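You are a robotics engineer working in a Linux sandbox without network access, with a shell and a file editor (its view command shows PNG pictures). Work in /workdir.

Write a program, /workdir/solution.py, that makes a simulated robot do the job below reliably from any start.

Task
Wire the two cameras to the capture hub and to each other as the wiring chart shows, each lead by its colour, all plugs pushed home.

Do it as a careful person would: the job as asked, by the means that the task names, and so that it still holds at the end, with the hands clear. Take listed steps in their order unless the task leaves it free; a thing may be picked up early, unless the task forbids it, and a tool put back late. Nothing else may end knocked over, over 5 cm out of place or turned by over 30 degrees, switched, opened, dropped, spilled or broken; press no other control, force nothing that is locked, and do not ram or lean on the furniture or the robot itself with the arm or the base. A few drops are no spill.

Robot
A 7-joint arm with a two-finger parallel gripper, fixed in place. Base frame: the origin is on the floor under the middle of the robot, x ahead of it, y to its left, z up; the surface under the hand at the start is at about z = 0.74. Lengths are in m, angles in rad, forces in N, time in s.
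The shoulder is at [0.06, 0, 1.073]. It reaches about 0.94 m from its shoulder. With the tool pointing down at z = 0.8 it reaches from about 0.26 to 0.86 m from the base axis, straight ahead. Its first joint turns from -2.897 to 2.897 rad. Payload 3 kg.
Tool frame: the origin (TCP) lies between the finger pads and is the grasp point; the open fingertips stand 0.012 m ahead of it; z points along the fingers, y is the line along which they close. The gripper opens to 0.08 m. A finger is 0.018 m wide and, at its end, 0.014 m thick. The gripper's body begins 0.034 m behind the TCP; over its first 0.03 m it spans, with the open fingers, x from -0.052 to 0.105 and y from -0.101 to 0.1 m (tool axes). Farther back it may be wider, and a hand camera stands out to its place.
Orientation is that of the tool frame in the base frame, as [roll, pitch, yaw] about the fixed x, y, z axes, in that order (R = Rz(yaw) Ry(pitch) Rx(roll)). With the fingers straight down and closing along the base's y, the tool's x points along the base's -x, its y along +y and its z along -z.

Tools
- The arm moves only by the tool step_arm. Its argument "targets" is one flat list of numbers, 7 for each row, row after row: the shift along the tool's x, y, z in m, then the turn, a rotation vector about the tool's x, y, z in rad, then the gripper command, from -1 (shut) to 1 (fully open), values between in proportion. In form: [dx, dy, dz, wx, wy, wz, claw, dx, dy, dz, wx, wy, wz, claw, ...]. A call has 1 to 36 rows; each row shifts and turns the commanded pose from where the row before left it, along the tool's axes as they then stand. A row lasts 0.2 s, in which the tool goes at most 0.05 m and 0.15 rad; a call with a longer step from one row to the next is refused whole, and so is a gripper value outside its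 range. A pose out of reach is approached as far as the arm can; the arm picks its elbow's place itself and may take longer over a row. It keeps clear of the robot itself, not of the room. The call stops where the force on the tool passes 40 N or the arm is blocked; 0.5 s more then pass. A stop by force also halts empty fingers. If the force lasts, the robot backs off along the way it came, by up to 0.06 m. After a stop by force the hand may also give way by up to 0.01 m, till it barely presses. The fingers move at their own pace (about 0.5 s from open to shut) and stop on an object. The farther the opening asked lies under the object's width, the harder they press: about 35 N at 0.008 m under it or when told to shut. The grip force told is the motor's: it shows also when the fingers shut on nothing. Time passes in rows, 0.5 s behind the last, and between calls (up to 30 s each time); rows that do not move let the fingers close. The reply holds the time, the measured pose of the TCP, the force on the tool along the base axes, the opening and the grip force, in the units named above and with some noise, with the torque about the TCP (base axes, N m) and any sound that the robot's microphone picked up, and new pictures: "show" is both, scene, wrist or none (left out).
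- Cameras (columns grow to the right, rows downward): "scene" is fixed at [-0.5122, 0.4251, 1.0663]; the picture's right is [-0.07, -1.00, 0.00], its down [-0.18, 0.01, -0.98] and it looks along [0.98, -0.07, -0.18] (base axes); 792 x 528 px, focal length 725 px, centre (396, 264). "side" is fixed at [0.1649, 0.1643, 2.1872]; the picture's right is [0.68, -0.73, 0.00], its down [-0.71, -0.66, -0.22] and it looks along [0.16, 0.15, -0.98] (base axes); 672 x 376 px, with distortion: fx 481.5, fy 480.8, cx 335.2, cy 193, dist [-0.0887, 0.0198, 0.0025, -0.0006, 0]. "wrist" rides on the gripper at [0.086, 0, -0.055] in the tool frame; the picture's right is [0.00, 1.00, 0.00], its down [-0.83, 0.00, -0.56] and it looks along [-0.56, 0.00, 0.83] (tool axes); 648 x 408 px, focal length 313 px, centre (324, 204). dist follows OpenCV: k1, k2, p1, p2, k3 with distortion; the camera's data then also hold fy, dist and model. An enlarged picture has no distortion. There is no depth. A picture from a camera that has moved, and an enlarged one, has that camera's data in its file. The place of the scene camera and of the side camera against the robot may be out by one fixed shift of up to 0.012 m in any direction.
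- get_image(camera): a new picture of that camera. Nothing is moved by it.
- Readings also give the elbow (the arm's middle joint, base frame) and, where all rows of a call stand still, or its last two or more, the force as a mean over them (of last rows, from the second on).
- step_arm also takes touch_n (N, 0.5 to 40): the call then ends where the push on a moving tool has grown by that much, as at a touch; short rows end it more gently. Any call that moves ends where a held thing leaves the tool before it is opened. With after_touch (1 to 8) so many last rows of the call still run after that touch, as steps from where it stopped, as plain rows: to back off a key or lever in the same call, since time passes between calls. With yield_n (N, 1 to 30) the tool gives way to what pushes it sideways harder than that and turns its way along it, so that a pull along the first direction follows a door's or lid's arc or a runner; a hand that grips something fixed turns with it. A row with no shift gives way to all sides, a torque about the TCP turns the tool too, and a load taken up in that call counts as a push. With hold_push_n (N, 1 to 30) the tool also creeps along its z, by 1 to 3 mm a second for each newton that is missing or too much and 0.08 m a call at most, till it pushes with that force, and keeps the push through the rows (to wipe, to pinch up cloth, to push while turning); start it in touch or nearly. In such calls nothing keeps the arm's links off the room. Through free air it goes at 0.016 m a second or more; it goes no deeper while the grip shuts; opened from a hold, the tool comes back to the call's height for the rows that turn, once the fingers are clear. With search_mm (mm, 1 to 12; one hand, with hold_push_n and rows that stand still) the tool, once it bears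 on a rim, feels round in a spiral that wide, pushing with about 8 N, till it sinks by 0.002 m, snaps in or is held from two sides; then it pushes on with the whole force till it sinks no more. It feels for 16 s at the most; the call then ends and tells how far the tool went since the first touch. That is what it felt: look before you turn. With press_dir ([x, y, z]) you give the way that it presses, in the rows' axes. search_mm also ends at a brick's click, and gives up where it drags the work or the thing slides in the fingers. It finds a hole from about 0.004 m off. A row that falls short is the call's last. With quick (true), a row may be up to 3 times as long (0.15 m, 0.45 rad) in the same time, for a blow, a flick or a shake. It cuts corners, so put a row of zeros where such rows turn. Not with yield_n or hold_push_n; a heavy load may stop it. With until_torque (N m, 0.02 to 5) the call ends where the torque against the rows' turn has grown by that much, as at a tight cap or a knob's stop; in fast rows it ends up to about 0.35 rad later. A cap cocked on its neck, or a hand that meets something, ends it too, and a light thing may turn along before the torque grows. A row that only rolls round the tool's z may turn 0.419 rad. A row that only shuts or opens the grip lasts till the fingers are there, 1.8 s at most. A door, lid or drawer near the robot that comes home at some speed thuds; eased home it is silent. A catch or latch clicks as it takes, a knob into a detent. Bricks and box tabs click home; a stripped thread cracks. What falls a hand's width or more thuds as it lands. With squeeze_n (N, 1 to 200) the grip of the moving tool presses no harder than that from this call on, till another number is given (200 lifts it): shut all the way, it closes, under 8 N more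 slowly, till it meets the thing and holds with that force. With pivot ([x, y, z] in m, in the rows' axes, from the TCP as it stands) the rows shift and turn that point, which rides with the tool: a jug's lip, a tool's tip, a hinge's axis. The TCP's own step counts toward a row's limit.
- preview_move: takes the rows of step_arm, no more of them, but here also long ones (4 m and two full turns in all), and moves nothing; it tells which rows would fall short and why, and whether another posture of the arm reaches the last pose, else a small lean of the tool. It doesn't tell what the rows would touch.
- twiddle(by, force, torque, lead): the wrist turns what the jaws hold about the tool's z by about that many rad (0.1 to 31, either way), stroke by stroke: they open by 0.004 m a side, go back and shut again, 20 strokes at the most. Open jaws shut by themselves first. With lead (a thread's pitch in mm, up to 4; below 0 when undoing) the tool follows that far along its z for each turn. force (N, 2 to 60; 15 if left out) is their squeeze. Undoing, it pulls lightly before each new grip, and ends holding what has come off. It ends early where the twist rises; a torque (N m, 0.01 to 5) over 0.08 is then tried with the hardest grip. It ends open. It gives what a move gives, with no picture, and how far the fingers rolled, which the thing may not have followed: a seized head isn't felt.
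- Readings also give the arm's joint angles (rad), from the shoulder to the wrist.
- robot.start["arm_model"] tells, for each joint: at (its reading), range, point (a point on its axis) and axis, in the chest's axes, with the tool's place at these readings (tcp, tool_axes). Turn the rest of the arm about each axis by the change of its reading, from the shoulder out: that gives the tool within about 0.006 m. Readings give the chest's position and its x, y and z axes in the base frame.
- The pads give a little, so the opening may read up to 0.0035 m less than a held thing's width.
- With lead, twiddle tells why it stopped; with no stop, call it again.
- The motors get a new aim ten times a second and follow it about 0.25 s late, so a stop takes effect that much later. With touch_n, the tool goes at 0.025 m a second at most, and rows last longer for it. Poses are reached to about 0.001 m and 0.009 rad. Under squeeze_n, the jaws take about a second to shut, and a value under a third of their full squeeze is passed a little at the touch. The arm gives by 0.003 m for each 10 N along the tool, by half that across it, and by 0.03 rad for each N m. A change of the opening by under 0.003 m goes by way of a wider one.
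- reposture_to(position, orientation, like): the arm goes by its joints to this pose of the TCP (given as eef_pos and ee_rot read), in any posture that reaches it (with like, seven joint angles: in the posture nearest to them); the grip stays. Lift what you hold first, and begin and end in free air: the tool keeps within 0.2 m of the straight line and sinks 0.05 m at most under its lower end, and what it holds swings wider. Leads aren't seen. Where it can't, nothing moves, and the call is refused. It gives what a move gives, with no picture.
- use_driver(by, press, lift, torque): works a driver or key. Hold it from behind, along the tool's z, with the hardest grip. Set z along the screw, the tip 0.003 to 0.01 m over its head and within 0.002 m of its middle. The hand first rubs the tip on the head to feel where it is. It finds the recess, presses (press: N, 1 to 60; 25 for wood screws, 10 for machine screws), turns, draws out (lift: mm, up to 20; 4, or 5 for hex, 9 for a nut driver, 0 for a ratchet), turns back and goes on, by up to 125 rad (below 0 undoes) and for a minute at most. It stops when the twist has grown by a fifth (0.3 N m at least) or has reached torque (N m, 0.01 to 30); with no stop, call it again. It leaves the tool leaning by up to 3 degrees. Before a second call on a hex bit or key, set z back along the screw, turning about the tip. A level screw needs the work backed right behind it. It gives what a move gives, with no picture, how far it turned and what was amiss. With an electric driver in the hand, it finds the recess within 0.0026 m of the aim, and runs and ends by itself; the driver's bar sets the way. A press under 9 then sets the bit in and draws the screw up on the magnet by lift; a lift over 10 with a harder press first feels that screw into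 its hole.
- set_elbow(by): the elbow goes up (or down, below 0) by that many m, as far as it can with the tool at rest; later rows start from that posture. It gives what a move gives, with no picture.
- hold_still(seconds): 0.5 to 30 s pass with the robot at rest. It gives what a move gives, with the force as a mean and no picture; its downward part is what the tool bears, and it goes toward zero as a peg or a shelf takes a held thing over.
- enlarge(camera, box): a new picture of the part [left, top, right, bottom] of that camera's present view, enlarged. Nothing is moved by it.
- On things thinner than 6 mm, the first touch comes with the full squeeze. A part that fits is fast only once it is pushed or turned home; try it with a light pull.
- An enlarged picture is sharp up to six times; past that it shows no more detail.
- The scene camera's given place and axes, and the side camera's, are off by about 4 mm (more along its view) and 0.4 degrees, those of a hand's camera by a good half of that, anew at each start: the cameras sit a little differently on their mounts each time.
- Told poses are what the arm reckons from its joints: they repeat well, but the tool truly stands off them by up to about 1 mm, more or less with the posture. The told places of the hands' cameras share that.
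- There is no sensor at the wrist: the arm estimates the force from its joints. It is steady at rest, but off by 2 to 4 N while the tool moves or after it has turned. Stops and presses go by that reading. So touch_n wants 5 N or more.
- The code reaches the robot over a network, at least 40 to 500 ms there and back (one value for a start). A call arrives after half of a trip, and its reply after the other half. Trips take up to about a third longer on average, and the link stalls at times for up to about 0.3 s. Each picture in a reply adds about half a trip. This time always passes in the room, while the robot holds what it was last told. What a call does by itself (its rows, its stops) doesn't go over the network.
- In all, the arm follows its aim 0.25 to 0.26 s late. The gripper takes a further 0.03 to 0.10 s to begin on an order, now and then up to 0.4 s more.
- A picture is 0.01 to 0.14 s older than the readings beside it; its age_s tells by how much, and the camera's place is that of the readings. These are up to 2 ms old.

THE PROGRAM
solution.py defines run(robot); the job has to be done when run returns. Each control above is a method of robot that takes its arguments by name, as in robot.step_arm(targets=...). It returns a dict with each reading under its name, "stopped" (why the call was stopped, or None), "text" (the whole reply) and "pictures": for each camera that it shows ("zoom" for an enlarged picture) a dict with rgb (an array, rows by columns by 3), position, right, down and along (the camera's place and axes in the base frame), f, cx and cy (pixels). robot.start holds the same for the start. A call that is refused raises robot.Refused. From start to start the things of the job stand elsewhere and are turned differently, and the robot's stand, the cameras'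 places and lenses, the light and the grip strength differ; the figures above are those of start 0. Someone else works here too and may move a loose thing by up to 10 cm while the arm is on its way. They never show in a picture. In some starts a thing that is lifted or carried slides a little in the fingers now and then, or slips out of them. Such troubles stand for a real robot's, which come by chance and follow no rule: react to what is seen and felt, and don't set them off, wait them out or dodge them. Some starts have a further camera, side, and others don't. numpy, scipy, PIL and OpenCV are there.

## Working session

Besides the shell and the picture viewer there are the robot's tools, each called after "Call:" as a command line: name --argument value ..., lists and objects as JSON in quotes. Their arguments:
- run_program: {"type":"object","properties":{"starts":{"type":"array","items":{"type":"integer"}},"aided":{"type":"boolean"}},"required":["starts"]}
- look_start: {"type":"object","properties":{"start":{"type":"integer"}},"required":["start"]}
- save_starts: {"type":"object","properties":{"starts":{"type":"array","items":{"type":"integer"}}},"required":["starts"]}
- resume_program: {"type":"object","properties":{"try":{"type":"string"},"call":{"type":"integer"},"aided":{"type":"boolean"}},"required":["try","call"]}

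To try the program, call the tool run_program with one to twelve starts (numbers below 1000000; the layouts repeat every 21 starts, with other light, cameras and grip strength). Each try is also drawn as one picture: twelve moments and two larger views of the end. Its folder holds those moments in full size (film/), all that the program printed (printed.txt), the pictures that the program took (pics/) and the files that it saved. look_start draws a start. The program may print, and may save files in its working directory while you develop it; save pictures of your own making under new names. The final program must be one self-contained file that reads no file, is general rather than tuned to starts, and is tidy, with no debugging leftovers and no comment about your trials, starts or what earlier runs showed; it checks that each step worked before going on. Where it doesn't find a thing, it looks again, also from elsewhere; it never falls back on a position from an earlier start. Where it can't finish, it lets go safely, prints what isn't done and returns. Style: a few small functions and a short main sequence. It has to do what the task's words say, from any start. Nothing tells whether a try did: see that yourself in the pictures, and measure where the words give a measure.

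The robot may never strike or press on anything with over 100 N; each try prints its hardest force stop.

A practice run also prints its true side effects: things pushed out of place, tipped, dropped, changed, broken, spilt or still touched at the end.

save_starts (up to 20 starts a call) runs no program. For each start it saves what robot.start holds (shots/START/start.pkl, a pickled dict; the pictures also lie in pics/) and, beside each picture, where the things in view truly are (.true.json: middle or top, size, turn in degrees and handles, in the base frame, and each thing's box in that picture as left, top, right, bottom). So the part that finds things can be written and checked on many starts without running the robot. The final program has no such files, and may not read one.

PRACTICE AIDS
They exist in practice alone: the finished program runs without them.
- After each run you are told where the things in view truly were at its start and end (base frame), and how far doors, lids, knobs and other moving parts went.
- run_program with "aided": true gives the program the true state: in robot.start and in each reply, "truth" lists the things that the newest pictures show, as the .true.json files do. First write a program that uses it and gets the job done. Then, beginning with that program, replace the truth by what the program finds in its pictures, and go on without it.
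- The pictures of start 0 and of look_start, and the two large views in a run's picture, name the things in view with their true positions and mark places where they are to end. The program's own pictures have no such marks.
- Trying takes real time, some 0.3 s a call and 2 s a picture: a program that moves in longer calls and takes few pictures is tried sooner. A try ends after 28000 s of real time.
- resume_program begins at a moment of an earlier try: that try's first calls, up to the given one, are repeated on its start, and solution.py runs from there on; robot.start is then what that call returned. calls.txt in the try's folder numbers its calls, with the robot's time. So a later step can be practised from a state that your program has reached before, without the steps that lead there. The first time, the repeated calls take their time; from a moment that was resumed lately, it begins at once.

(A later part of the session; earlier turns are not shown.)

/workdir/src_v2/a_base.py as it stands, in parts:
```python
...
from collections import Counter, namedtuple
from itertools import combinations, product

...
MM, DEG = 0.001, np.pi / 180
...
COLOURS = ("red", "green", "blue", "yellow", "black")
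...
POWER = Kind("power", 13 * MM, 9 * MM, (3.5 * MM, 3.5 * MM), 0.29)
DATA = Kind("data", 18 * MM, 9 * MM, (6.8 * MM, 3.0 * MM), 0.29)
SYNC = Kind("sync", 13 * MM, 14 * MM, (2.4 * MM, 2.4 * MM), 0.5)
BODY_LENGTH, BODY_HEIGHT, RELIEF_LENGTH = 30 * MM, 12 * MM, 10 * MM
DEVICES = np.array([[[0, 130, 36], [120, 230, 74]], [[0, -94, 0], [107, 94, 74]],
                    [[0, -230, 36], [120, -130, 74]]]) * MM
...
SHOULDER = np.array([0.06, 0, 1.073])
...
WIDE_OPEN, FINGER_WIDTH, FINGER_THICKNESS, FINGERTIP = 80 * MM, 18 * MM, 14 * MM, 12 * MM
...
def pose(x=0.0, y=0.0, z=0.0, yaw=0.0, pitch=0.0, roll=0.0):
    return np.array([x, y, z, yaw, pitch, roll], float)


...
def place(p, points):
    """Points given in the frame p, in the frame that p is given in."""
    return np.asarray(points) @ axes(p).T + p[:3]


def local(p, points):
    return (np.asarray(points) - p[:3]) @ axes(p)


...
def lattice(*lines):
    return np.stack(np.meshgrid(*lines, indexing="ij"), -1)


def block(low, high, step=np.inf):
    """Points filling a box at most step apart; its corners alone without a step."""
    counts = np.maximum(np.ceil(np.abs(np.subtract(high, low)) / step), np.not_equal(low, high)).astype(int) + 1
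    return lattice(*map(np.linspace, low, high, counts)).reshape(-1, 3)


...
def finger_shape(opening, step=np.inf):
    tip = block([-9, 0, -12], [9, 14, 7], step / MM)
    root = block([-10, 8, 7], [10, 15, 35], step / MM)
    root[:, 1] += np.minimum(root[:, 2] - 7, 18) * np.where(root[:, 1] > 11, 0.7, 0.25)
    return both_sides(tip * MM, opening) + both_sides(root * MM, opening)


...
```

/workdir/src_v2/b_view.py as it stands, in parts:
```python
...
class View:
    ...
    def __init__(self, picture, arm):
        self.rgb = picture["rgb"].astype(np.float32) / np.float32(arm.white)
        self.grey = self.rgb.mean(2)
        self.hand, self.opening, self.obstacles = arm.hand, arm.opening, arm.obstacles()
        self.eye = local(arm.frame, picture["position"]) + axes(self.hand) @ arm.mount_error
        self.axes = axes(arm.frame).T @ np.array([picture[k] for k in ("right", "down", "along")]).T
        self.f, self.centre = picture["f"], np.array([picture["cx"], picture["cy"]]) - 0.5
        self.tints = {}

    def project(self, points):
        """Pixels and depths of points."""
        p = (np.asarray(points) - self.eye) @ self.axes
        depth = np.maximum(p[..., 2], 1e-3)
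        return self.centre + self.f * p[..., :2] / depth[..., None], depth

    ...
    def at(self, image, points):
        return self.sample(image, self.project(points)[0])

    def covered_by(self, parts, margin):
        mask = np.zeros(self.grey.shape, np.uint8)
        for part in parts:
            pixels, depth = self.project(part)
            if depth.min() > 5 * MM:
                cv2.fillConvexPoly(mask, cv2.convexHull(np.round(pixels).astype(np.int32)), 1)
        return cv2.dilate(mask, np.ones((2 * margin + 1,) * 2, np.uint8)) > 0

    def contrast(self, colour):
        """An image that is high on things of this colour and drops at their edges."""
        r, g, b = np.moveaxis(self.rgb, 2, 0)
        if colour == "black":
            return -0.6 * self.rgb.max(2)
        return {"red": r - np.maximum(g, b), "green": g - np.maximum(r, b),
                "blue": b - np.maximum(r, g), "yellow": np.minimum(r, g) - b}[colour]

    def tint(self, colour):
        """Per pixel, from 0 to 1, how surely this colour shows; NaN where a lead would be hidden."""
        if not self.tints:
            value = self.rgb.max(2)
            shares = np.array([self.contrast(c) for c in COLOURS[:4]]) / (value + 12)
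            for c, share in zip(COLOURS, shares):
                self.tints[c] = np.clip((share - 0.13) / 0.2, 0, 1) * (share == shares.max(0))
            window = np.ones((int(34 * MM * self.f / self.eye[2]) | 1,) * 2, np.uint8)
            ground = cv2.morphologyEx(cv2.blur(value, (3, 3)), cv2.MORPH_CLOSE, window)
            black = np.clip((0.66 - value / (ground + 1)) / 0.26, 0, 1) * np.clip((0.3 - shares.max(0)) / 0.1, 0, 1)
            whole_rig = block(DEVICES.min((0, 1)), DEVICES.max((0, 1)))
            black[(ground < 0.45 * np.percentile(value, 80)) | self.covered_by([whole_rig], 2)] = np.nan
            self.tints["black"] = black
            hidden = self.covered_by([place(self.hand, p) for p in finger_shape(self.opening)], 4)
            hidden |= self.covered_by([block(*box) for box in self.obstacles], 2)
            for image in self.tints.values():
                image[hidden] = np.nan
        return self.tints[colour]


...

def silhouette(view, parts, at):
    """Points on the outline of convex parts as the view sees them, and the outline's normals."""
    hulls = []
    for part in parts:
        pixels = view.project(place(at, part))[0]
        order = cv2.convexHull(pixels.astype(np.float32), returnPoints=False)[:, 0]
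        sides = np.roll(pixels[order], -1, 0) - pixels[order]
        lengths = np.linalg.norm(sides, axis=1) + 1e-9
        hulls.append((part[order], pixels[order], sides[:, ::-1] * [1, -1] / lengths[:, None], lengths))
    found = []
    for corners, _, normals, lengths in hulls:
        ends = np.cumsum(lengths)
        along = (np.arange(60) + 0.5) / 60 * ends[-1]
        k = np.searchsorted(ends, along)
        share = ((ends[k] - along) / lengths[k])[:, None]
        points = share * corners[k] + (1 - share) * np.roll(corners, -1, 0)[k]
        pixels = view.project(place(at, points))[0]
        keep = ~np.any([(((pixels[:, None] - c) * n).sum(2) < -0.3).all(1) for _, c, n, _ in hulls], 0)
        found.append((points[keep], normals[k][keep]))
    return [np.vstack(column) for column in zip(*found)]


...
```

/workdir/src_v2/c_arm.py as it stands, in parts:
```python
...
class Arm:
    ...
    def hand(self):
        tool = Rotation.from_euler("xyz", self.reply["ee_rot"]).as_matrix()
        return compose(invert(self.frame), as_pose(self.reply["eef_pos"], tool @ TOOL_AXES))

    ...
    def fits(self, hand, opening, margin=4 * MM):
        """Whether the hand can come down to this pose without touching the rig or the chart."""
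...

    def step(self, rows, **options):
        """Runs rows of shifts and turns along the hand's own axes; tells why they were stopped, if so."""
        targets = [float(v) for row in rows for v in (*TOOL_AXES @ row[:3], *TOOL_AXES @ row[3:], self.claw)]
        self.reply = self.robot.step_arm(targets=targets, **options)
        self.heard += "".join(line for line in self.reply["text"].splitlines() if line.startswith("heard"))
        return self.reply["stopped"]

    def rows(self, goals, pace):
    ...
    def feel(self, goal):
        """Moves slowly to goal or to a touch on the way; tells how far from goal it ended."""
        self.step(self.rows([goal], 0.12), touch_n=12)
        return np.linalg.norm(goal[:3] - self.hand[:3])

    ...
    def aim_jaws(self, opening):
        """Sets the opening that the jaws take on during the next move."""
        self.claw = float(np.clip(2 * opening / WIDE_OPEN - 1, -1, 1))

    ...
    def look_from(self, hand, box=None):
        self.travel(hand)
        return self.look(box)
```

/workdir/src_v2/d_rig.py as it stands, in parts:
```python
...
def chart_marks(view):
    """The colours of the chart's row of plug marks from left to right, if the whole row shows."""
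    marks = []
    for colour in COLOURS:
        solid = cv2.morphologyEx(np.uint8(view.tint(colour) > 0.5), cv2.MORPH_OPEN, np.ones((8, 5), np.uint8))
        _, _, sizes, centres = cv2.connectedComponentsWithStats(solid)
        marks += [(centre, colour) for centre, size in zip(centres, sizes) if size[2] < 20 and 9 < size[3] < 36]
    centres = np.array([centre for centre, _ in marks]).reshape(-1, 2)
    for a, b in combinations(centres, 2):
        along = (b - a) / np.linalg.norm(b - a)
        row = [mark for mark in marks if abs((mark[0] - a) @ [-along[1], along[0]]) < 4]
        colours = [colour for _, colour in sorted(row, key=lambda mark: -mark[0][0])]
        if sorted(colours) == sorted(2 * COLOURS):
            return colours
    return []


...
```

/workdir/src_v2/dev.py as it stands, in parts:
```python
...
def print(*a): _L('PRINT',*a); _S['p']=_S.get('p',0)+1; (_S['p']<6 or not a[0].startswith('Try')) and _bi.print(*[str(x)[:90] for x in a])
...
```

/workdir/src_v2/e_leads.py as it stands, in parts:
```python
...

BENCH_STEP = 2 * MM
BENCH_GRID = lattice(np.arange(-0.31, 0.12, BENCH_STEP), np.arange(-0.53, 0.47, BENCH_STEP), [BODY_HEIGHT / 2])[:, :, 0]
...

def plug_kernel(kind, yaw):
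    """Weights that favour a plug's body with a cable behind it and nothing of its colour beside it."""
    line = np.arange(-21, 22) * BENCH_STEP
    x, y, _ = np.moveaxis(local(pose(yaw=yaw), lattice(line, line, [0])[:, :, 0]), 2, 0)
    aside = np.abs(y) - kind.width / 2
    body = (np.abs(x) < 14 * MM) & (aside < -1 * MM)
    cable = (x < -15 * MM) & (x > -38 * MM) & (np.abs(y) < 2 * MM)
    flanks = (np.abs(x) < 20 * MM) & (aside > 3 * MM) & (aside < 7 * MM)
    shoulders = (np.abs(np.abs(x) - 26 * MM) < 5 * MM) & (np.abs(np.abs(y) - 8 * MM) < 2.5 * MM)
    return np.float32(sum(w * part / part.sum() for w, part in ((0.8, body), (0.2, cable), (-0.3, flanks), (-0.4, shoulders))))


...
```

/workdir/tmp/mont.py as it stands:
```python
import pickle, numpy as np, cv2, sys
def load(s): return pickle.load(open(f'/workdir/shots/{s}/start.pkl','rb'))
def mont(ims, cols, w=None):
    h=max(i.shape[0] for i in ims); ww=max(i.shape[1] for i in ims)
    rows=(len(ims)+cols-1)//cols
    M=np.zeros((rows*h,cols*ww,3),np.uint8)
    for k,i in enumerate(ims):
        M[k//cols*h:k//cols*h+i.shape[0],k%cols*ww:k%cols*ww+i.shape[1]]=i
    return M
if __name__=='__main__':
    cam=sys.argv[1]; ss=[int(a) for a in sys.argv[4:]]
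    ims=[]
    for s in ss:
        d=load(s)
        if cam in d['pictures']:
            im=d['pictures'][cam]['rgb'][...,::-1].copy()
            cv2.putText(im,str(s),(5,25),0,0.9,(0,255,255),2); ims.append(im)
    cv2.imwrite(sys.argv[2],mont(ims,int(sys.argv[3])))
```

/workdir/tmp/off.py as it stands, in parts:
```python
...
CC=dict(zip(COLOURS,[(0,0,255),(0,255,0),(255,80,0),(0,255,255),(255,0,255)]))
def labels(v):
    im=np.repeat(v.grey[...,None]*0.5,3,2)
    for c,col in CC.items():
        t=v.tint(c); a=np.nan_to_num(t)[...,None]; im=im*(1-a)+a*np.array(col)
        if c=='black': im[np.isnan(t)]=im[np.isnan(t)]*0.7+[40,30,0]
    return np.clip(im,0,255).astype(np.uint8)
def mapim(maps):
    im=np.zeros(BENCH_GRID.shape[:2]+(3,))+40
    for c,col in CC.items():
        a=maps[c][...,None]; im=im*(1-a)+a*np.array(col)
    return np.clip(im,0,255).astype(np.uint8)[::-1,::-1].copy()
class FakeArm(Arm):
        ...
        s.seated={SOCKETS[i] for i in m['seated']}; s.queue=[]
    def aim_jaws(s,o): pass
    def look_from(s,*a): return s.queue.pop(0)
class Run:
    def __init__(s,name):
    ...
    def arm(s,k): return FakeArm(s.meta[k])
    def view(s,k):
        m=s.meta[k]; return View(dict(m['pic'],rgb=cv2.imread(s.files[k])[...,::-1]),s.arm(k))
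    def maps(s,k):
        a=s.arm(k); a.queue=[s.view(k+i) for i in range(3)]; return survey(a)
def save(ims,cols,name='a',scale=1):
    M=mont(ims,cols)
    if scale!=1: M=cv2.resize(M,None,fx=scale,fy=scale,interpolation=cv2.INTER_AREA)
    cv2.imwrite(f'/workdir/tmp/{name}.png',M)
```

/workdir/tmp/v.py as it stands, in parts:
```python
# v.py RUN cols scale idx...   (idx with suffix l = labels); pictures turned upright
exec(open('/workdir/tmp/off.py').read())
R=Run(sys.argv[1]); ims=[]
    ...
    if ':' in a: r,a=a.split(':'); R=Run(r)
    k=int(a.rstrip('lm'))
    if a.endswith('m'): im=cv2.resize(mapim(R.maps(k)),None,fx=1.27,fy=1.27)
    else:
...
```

View /workdir/tmp/a.png

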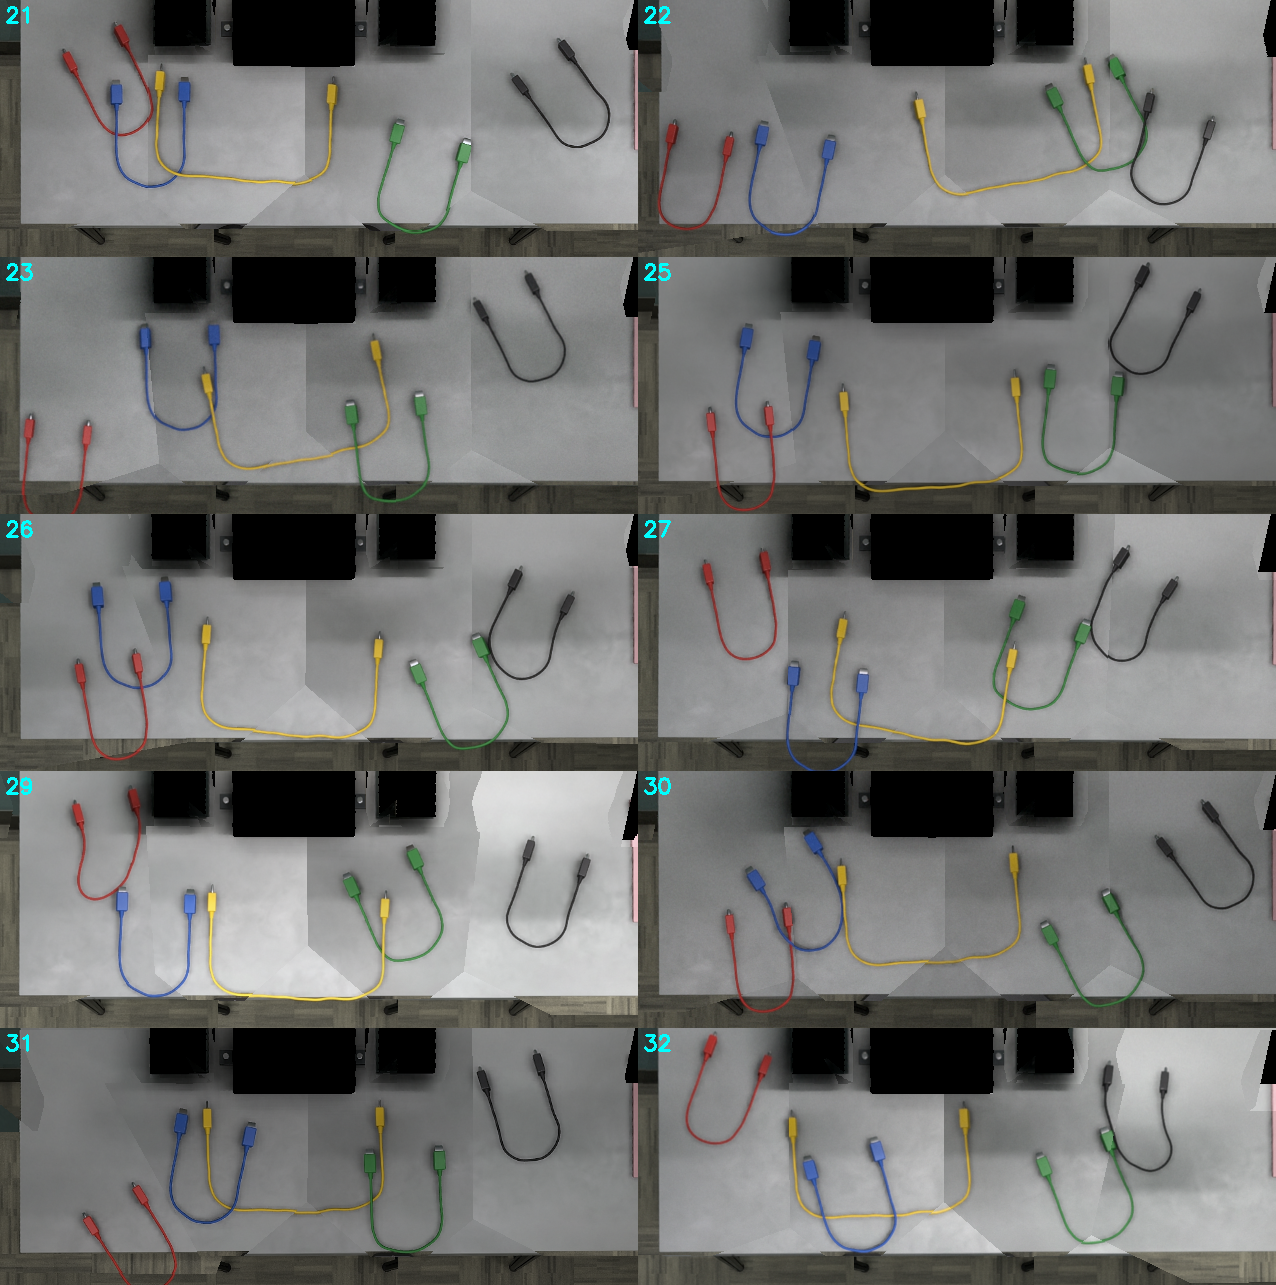

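```bash
cd /workdir
python - <<'EOF'
import re
p='/workdir/src/b_view.py'; s=open(p).read()
a=s.index('    def tint(self, colour):'); b=s.index('def silhouette(')
s=s[:a]+'''    @cached_property
    def tints(self):
        """Per pixel and colour, from 0 to 1, how surely that colour shows; NaN where a lead would be hidden."""
        value = self.rgb.max(2)
        shares = np.dstack([self.contrast(c) / (value + 12) for c in COLOURS[:-1]])
        strongest = shares.max(2, keepdims=True)
        window = np.ones((int(34 * MM * self.f / self.eye[2]) | 1,) * 2, np.uint8)
        ground = cv2.morphologyEx(cv2.blur(value, (3, 3)), cv2.MORPH_CLOSE, window)
        black = ramp(value / (ground + 1), 0.74, 0.56) * ramp(strongest[..., 0], 0.2, 0.1)
        whole_rig = block(DEVICES.min((0, 1)), DEVICES.max((0, 1)))
        black[(ground < 0.45 * np.percentile(value, 80)) | self.covered_by([whole_rig], 2)] = np.nan
        tints = np.dstack([ramp(shares, 0.13, 0.33) * (shares == strongest), black])
        tints[self.covered_by([place(self.hand, p) for p in finger_shape(self.opening)], 4)] = np.nan
        tints[self.covered_by([block(*box) for box in self.obstacles], 2)] = np.nan
        tints[[0, -1]] = tints[:, [0, -1]] = np.nan
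        return tints

    def tints_at(self, points):
        pixels = np.clip(self.project(points)[0] + 0.5, 0, np.subtract(self.grey.shape[::-1], 1)).astype(int)
        return self.tints[pixels[..., 1], pixels[..., 0]]


def ramp(values, zero_at, one_at):
    return np.clip((values - zero_at) / (one_at - zero_at), 0, 1)


def by_colour(stack):
    return dict(zip(COLOURS, np.moveaxis(stack, -1, 0)))


def shows(views, points):
    """For each colour, from 0 to 1, how surely a lead is at these points: two views see it, none sees bare bench."""
    seen = np.array([view.tints_at(points) for view in views])
    not_bare = np.fmin.reduce(np.maximum(seen, np.fmax.reduce(seen, -1, keepdims=True)))
    return by_colour(np.fmin(np.sort(np.nan_to_num(seen), 0)[-2], not_bare))


'''+s[b:]
s=s.replace("        self.tints = {}\n","")
open(p,'w').write(s)
p='/workdir/src/a_base.py'; s=open(p).read()
s=s.replace("from itertools import","from functools import cached_property\nfrom itertools import")
open(p,'w').write(s)
p='/workdir/src/d_rig.py'; s=open(p).read()
s=s.replace('''    for colour in COLOURS:
        solid = cv2.morphologyEx(np.uint8(view.tint(colour) > 0.5),''','''    for colour, tint in by_colour(view.tints).items():
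        solid = cv2.morphologyEx(np.uint8(tint > 0.5),''')
open(p,'w').write(s)
p='/workdir/src/c_arm.py'; s=open(p).read()
s=s.replace('''    def step(self, rows''','''    def within_reach(self, hand):
        """The pose, drawn toward the shoulder till the open hand can go there."""
        inward = pose(*local(self.frame, SHOULDER)[:2] - hand[:2])
        nearer = (hand + share * inward for share in np.arange(0, 0.5, 0.01))
        return next((p for p in nearer if self.fits(p, WIDE_OPEN)), hand)

    def step(self, rows''')
s=s.replace("self.rows([goal], 0.12), touch_n=12","self.rows([goal], 0.07)[:36], touch_n=12")
open(p,'w').write(s)

p='/workdir/src/e_leads.py'; s=open(p).read()
a=s.index('BENCH_STEP = '); b=s.index('def plug_kernel(')
s=s[:a]+'''CELL = 2 * MM
BENCH_GRID = lattice(np.arange(-0.28, 0.1, CELL), np.arange(-0.53, 0.53, CELL), [BODY_HEIGHT / 2])[:, :, 0]
SURVEY_STATIONS = [pose(-0.235, 0.29, 0.27, 0, 3 * DEG), pose(-0.085, 0.16, 0.24, 0, 22 * DEG),
                   pose(-0.235, -0.02, 0.27, 0, 3 * DEG), pose(-0.085, -0.2, 0.24, 0, 22 * DEG),
                   pose(-0.235, -0.33, 0.27, 0, 3 * DEG)]
# For each colour, maps over BENCH_GRID: where the lead lies, and how high it reaches. Also the leads that lie on it.
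Bench = namedtuple("Bench", "views flat height lying_on")


def cuts(top, low):
    """Whether one map's lead parts the other's in two."""
    pieces = ndimage.label(low > 0.4, np.ones((3, 3)))[0]
    covers = ndimage.label(ndimage.maximum_filter(top > 0.4, 5))[0]
    touching = (pieces > 0) & (covers > 0) & (np.bincount(pieces.ravel())[pieces] > 30)
    return len(set(zip(covers[touching], pieces[touching]))) > len(set(covers[touching]))


def survey(arm, aside=0.0):
    """Looks over the bench from several sides and maps the leads."""
    arm.aim_jaws(WIDE_OPEN)
    stations = SURVEY_STATIONS[::1 if arm.hand[1] > 0 else -1]
    views = [arm.look_from(arm.within_reach(station + pose(y=aside))) for station in stations]
    seen = np.array([view.tints_at(BENCH_GRID) for view in views])
    weights = np.array([np.linalg.norm(BENCH_GRID - v.eye, axis=2, keepdims=True) ** -8 for v in views]) * (seen >= 0)
    flat = by_colour(np.float32((np.nan_to_num(seen) * weights).sum(0) / (weights.sum(0) + 1e-9)))
    height = {colour: 4 * MM * (flat[colour] < 0) for colour in COLOURS}
    for z in np.arange(3, 46, 3) * MM:
        for colour, there in shows(views, BENCH_GRID * [1, 1, 0] + [0, 0, z]).items():
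            height[colour][there > 0.4] = z
    votes = {(a, b): sum(cuts(m[a], m[b]) for m in map(by_colour, seen)) for a, b in permutations(COLOURS, 2)}
    return Bench(views, flat, height, {b: [a for a in COLOURS if a != b and votes[a, b] > votes[b, a]] for b in COLOURS})


def look_up(image, points):
    """The values of a map over BENCH_GRID under these points."""
    cells = (np.asarray(points)[..., :2] - BENCH_GRID[0, 0, :2]) / CELL
    return ndimage.map_coordinates(image, np.moveaxis(cells, -1, 0), order=0)


'''+s[b:]
s=s.replace('BENCH_STEP','CELL')
open(p,'w').write(s)
p='/workdir/src/a_base.py'; s=open(p).read()
s=s.replace("combinations, product","combinations, permutations, product")
open(p,'w').write(s)
p='/workdir/tmp/off.py'; s=open(p).read()
s=s.replace("t=v.tint(c);","t=by_colour(v.tints)[c];")
s=s.replace("a.queue=[s.view(k+i) for i in range(3)]; return survey(a)","a.queue=[s.view(k+i) for i in range(5)]; return survey(a)")
s=s.replace("    def aim_jaws(s,o): pass\n","    def aim_jaws(s,o): pass\n    def within_reach(s,h): return h\n")
s+='''
def heightim(b):
    im=np.zeros(BENCH_GRID.shape[:2]+(3,))+20
    for c,col in CC.items():
        h=b.height[c]; im[h>0]=np.array(col)*(0.3+0.7*h[h>0,None]/0.045)
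    return np.clip(im,0,255).astype(np.uint8)[::-1,::-1].copy()
def true_plugs(R,k):
    m=R.meta[k]; return [(t['name'].split()[0],local(m['frame'],t['centre'])) for t in m['truth'] or []]
'''
open(p,'w').write(s)
p='/workdir/tmp/v.py'; s=open(p).read()
s=s.replace("a.rstrip('lm')","a.rstrip('lmh')").replace("mapim(R.maps(k)),None,fx=1.27,fy=1.27)","mapim(R.maps(k).flat),None,fx=1.2,fy=1.2)\n    elif a.endswith('h'): im=cv2.resize(heightim(R.maps(k)),None,fx=1.2,fy=1.2)")
open(p,'w').write(s)
EOF
cat > tmp/t4.py <<'EOF'
exec(open('/workdir/tmp/off.py').read())
import time
KIND=dict(red=POWER,black=POWER,blue=DATA,green=DATA,yellow=SYNC); ims=[]
def scored(flat,kind,n):
    yaws=np.arange(-180,180,12)*DEG; sc=np.array([cv2.filter2D(flat,-1,plug_kernel(kind,y)) for y in yaws]); out=[]
    for _ in range(n):
        t,r,c=np.unravel_index(sc.argmax(),sc.shape); p=pose(*BENCH_GRID[r,c],yaws[t]); out.append((sc.max(),p))
        sc[:,(np.abs(local(p,BENCH_GRID)[...,:2])<[34*MM,12*MM]).all(2)]=0
    return out
for s in range(21,33):
    R=Run('011_start%d'%s); n=len(R.meta); t=time.time(); b=R.maps(n-6); t=time.time()-t
    print(s,'%.1fs'%t,' '.join(c[:3]+' '+'/'.join('%d'%(100*q) for q,p in scored(b.flat[c],KIND[c],3)) for c in COLOURS),{k:v for k,v in b.lying_on.items() if v})
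    if s in(21,22,28,29,32): ims+=[mapim(b.flat),heightim(b)]
save(ims,2,scale=1.2)
EOF
python tmp/t4.py
```

```text
21 5.1s red 98/97/56 gre 93/91/44 blu 99/99/42 yel 99/97/63 bla 88/76/74 {'red': ['blue', 'black'], 'blue': ['yellow', 'black'], 'black': ['green', 'yellow']}
22 4.0s red 97/95/61 gre 98/98/40 blu 99/98/47 yel 99/98/56 bla 91/91/79 {'green': ['black'], 'black': ['red', 'blue']}
23 4.0s red 95/92/77 gre 92/92/47 blu 97/94/38 yel 98/98/57 bla 92/92/71 {'blue': ['yellow', 'black'], 'yellow': ['green'], 'black': ['yellow']}
24 6.4s red 99/97/58 gre 97/93/42 blu 94/94/50 yel 98/98/62 bla 95/89/66 {'black': ['yellow']}
25 4.8s red 95/94/68 gre 92/92/36 blu 98/97/41 yel 98/97/78 bla 97/91/75 {'blue': ['red'], 'black': ['green', 'yellow']}
26 6.0s red 99/99/63 gre 96/93/48 blu 95/95/39 yel 97/97/58 bla 97/92/74 {'blue': ['red', 'black'], 'black': ['green', 'yellow']}
27 6.3s red 99/98/60 gre 95/94/39 blu 93/90/49 yel 98/96/71 bla 95/95/64 {'green': ['yellow'], 'yellow': ['blue'], 'black': ['green', 'blue', 'yellow']}
28 7.3s red 98/97/58 gre 97/82/37 blu 95/93/45 yel 98/98/63 bla 95/91/61 {'yellow': ['blue'], 'black': ['green', 'blue', 'yellow']}
29 7.2s red 97/96/59 gre 97/97/38 blu 99/99/40 yel 99/98/69 bla 91/91/64 {'red': ['black'], 'green': ['yellow'], 'black': ['green', 'yellow']}
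30 3.8s red 97/96/61 gre 96/95/50 blu 98/96/40 yel 98/95/59 bla 90/80/76 {'red': ['blue'], 'blue': ['yellow'], 'black': ['green', 'blue', 'yellow']}
31 3.7s red 97/96/56 gre 98/96/39 blu 98/97/40 yel 98/98/66 bla 87/85/70 {'yellow': ['green', 'blue', 'black'], 'black': ['red', 'green', 'blue']}
32 4.3s red 93/90/61 gre 88/86/38 blu 95/93/40 yel 99/98/62 bla 94/92/65 {'yellow': ['blue'], 'black': ['green', 'blue', 'yellow']}
```

View /workdir/tmp/a.png

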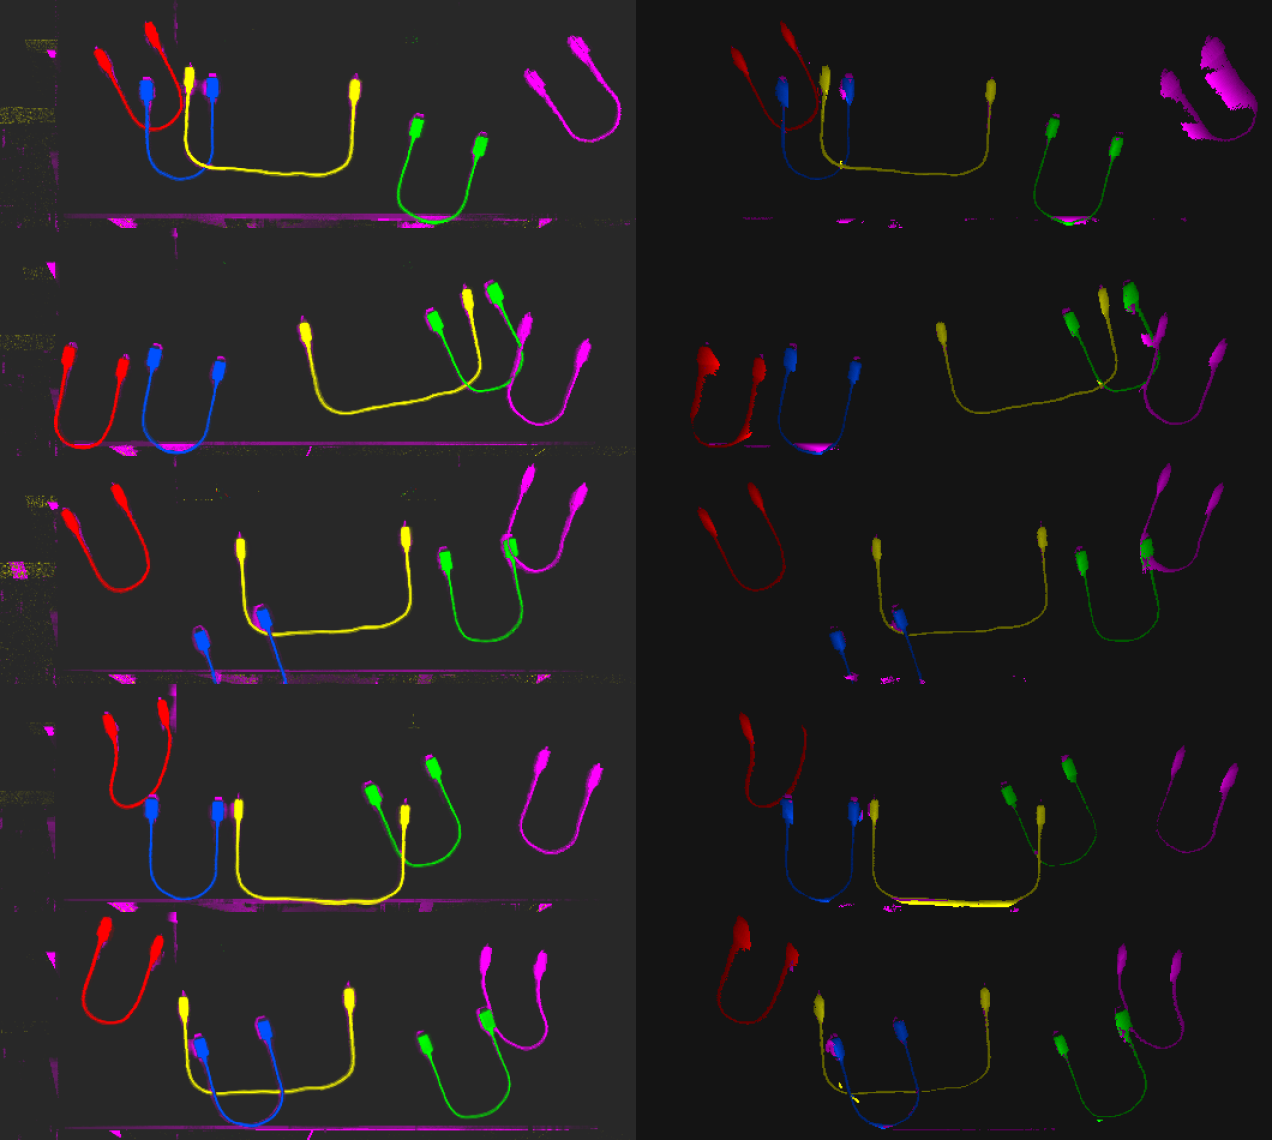

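```bash
cd /workdir && cat > tmp/t5.py <<'EOF'
exec(open('/workdir/tmp/off.py').read())
def ratio(v):
    value=v.rgb.max(2); w=np.ones((int(34*MM*v.f/v.eye[2])|1,)*2,np.uint8)
    return value/(cv2.morphologyEx(cv2.blur(value,(3,3)),cv2.MORPH_CLOSE,w)+1)
ims=[]
for name,k,p in (('010_start3',85,(-.222,-.232)),('010_start5',59,(-.17,-.216)),('010_start8',85,(-.2,-.24)),('011_start22',10,(-.11,-.41)),('011_start22',11,(-.11,-.41)),('011_start21',7,(-.04,.195)),('011_start32',7,(-.12,.2)),('011_start29',10,(-.05,-.46))):
    R=Run(name); v=R.view(k); G=lattice(np.arange(-.04,.04,.0005)+p[0],np.arange(-.04,.04,.0005)+p[1],[.006])[:,:,0]
    r=np.nan_to_num(v.at(ratio(v),G))[::-1,::-1]
    a=np.stack([np.nan_to_num(v.at(v.rgb[...,c],G)) for c in (2,1,0)],-1)[::-1,::-1]
    pal=np.array([[0,0,0],[0,0,0],[0,0,0],[90,0,0],[255,0,0],[0,200,0],[0,0,255],[0,255,255],[200,200,200],[255,255,255],[255,255,255]])
    ims.append(np.vstack([np.clip(a,0,255),pal[np.clip(r*10,0,10).astype(int)]]).astype(np.uint8))
save(ims,8)
EOF
python tmp/t5.py
```

```text
(no output)
```

View /workdir/tmp/a.png

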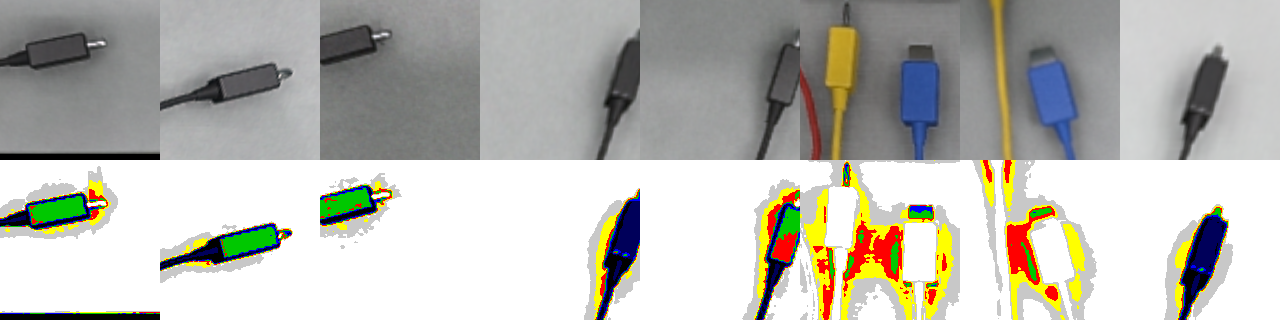

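```bash
cd /workdir && python - <<'EOF'
p='/workdir/src/b_view.py'; s=open(p).read()
a=s.index('        window = np.ones((int(34'); b=s.index('        whole_rig = block')
s=s[:a]+'''        ground = self.closed(cv2.blur(self.rgb.min(2), (3, 3)), 34 * MM)
        darkness = value / (ground + 1)
        # A black plug's top may gleam, but its rim stays dark.
        black = ramp(darkness, 0.64, 0.46) * ramp(strongest[..., 0], 0.2, 0.1)
        black = np.maximum(black, self.closed(black, 14 * MM) * ramp(darkness, 0.85, 0.75) * (strongest[..., 0] < 0.1))
'''+s[b:]
s=s.replace('''    def contrast(self, colour):''','''    def closed(self, image, size):
        """The image with its dips filled that are narrower than size on the bench."""
        return cv2.morphologyEx(image, cv2.MORPH_CLOSE, np.ones((int(size * self.f / self.eye[2]) | 1,) * 2, np.uint8))

    def contrast(self, colour):''')
open(p,'w').write(s)
p='/workdir/src/e_leads.py'; s=open(p).read()
s=s.replace("np.arange(-0.28, 0.1, CELL)","np.arange(-0.25, 0.1, CELL)").replace("np.arange(3, 46, 3) * MM","np.arange(3, 44, 4) * MM")
open(p,'w').write(s)
EOF
python tmp/t4.py
```

```text
21 4.4s red 98/97/56 gre 93/91/37 blu 99/99/42 yel 99/97/63 bla 95/86/65 {'red': ['blue'], 'blue': ['yellow', 'black'], 'black': ['green']}
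22 3.4s red 97/95/60 gre 98/98/40 blu 99/98/40 yel 99/98/56 bla 95/92/53 {'green': ['black']}
23 4.7s red 95/92/62 gre 92/92/37 blu 97/94/38 yel 98/98/57 bla 95/95/58 {'blue': ['yellow', 'black'], 'yellow': ['green']}
24 5.7s red 99/97/56 gre 97/93/42 blu 94/94/50 yel 98/98/62 bla 97/95/55 {}
25 5.0s red 95/94/59 gre 92/92/44 blu 98/97/41 yel 98/97/59 bla 97/94/52 {'blue': ['red']}
26 5.4s red 99/99/56 gre 96/93/42 blu 95/95/39 yel 97/97/58 bla 98/96/56 {'blue': ['red'], 'black': ['green']}
27 5.9s red 99/98/60 gre 95/94/39 blu 93/90/36 yel 98/96/59 bla 97/97/48 {'green': ['yellow'], 'yellow': ['blue', 'black'], 'black': ['green']}
28 5.1s red 98/97/58 gre 97/82/37 blu 95/93/40 yel 98/98/63 bla 96/95/52 {'yellow': ['blue'], 'black': ['green']}
29 5.4s red 97/96/59 gre 97/97/38 blu 99/99/40 yel 99/98/65 bla 93/93/55 {'red': ['black'], 'green': ['yellow']}
30 2.4s red 97/96/54 gre 96/95/37 blu 98/96/40 yel 98/95/59 bla 95/87/63 {'red': ['blue'], 'blue': ['yellow']}
31 2.7s red 97/96/54 gre 98/96/39 blu 98/97/40 yel 98/98/66 bla 92/89/68 {'yellow': ['green', 'blue', 'black']}
32 5.1s red 93/90/61 gre 88/86/38 blu 95/93/41 yel 99/98/62 bla 94/93/53 {'yellow': ['blue'], 'black': ['green']}
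```

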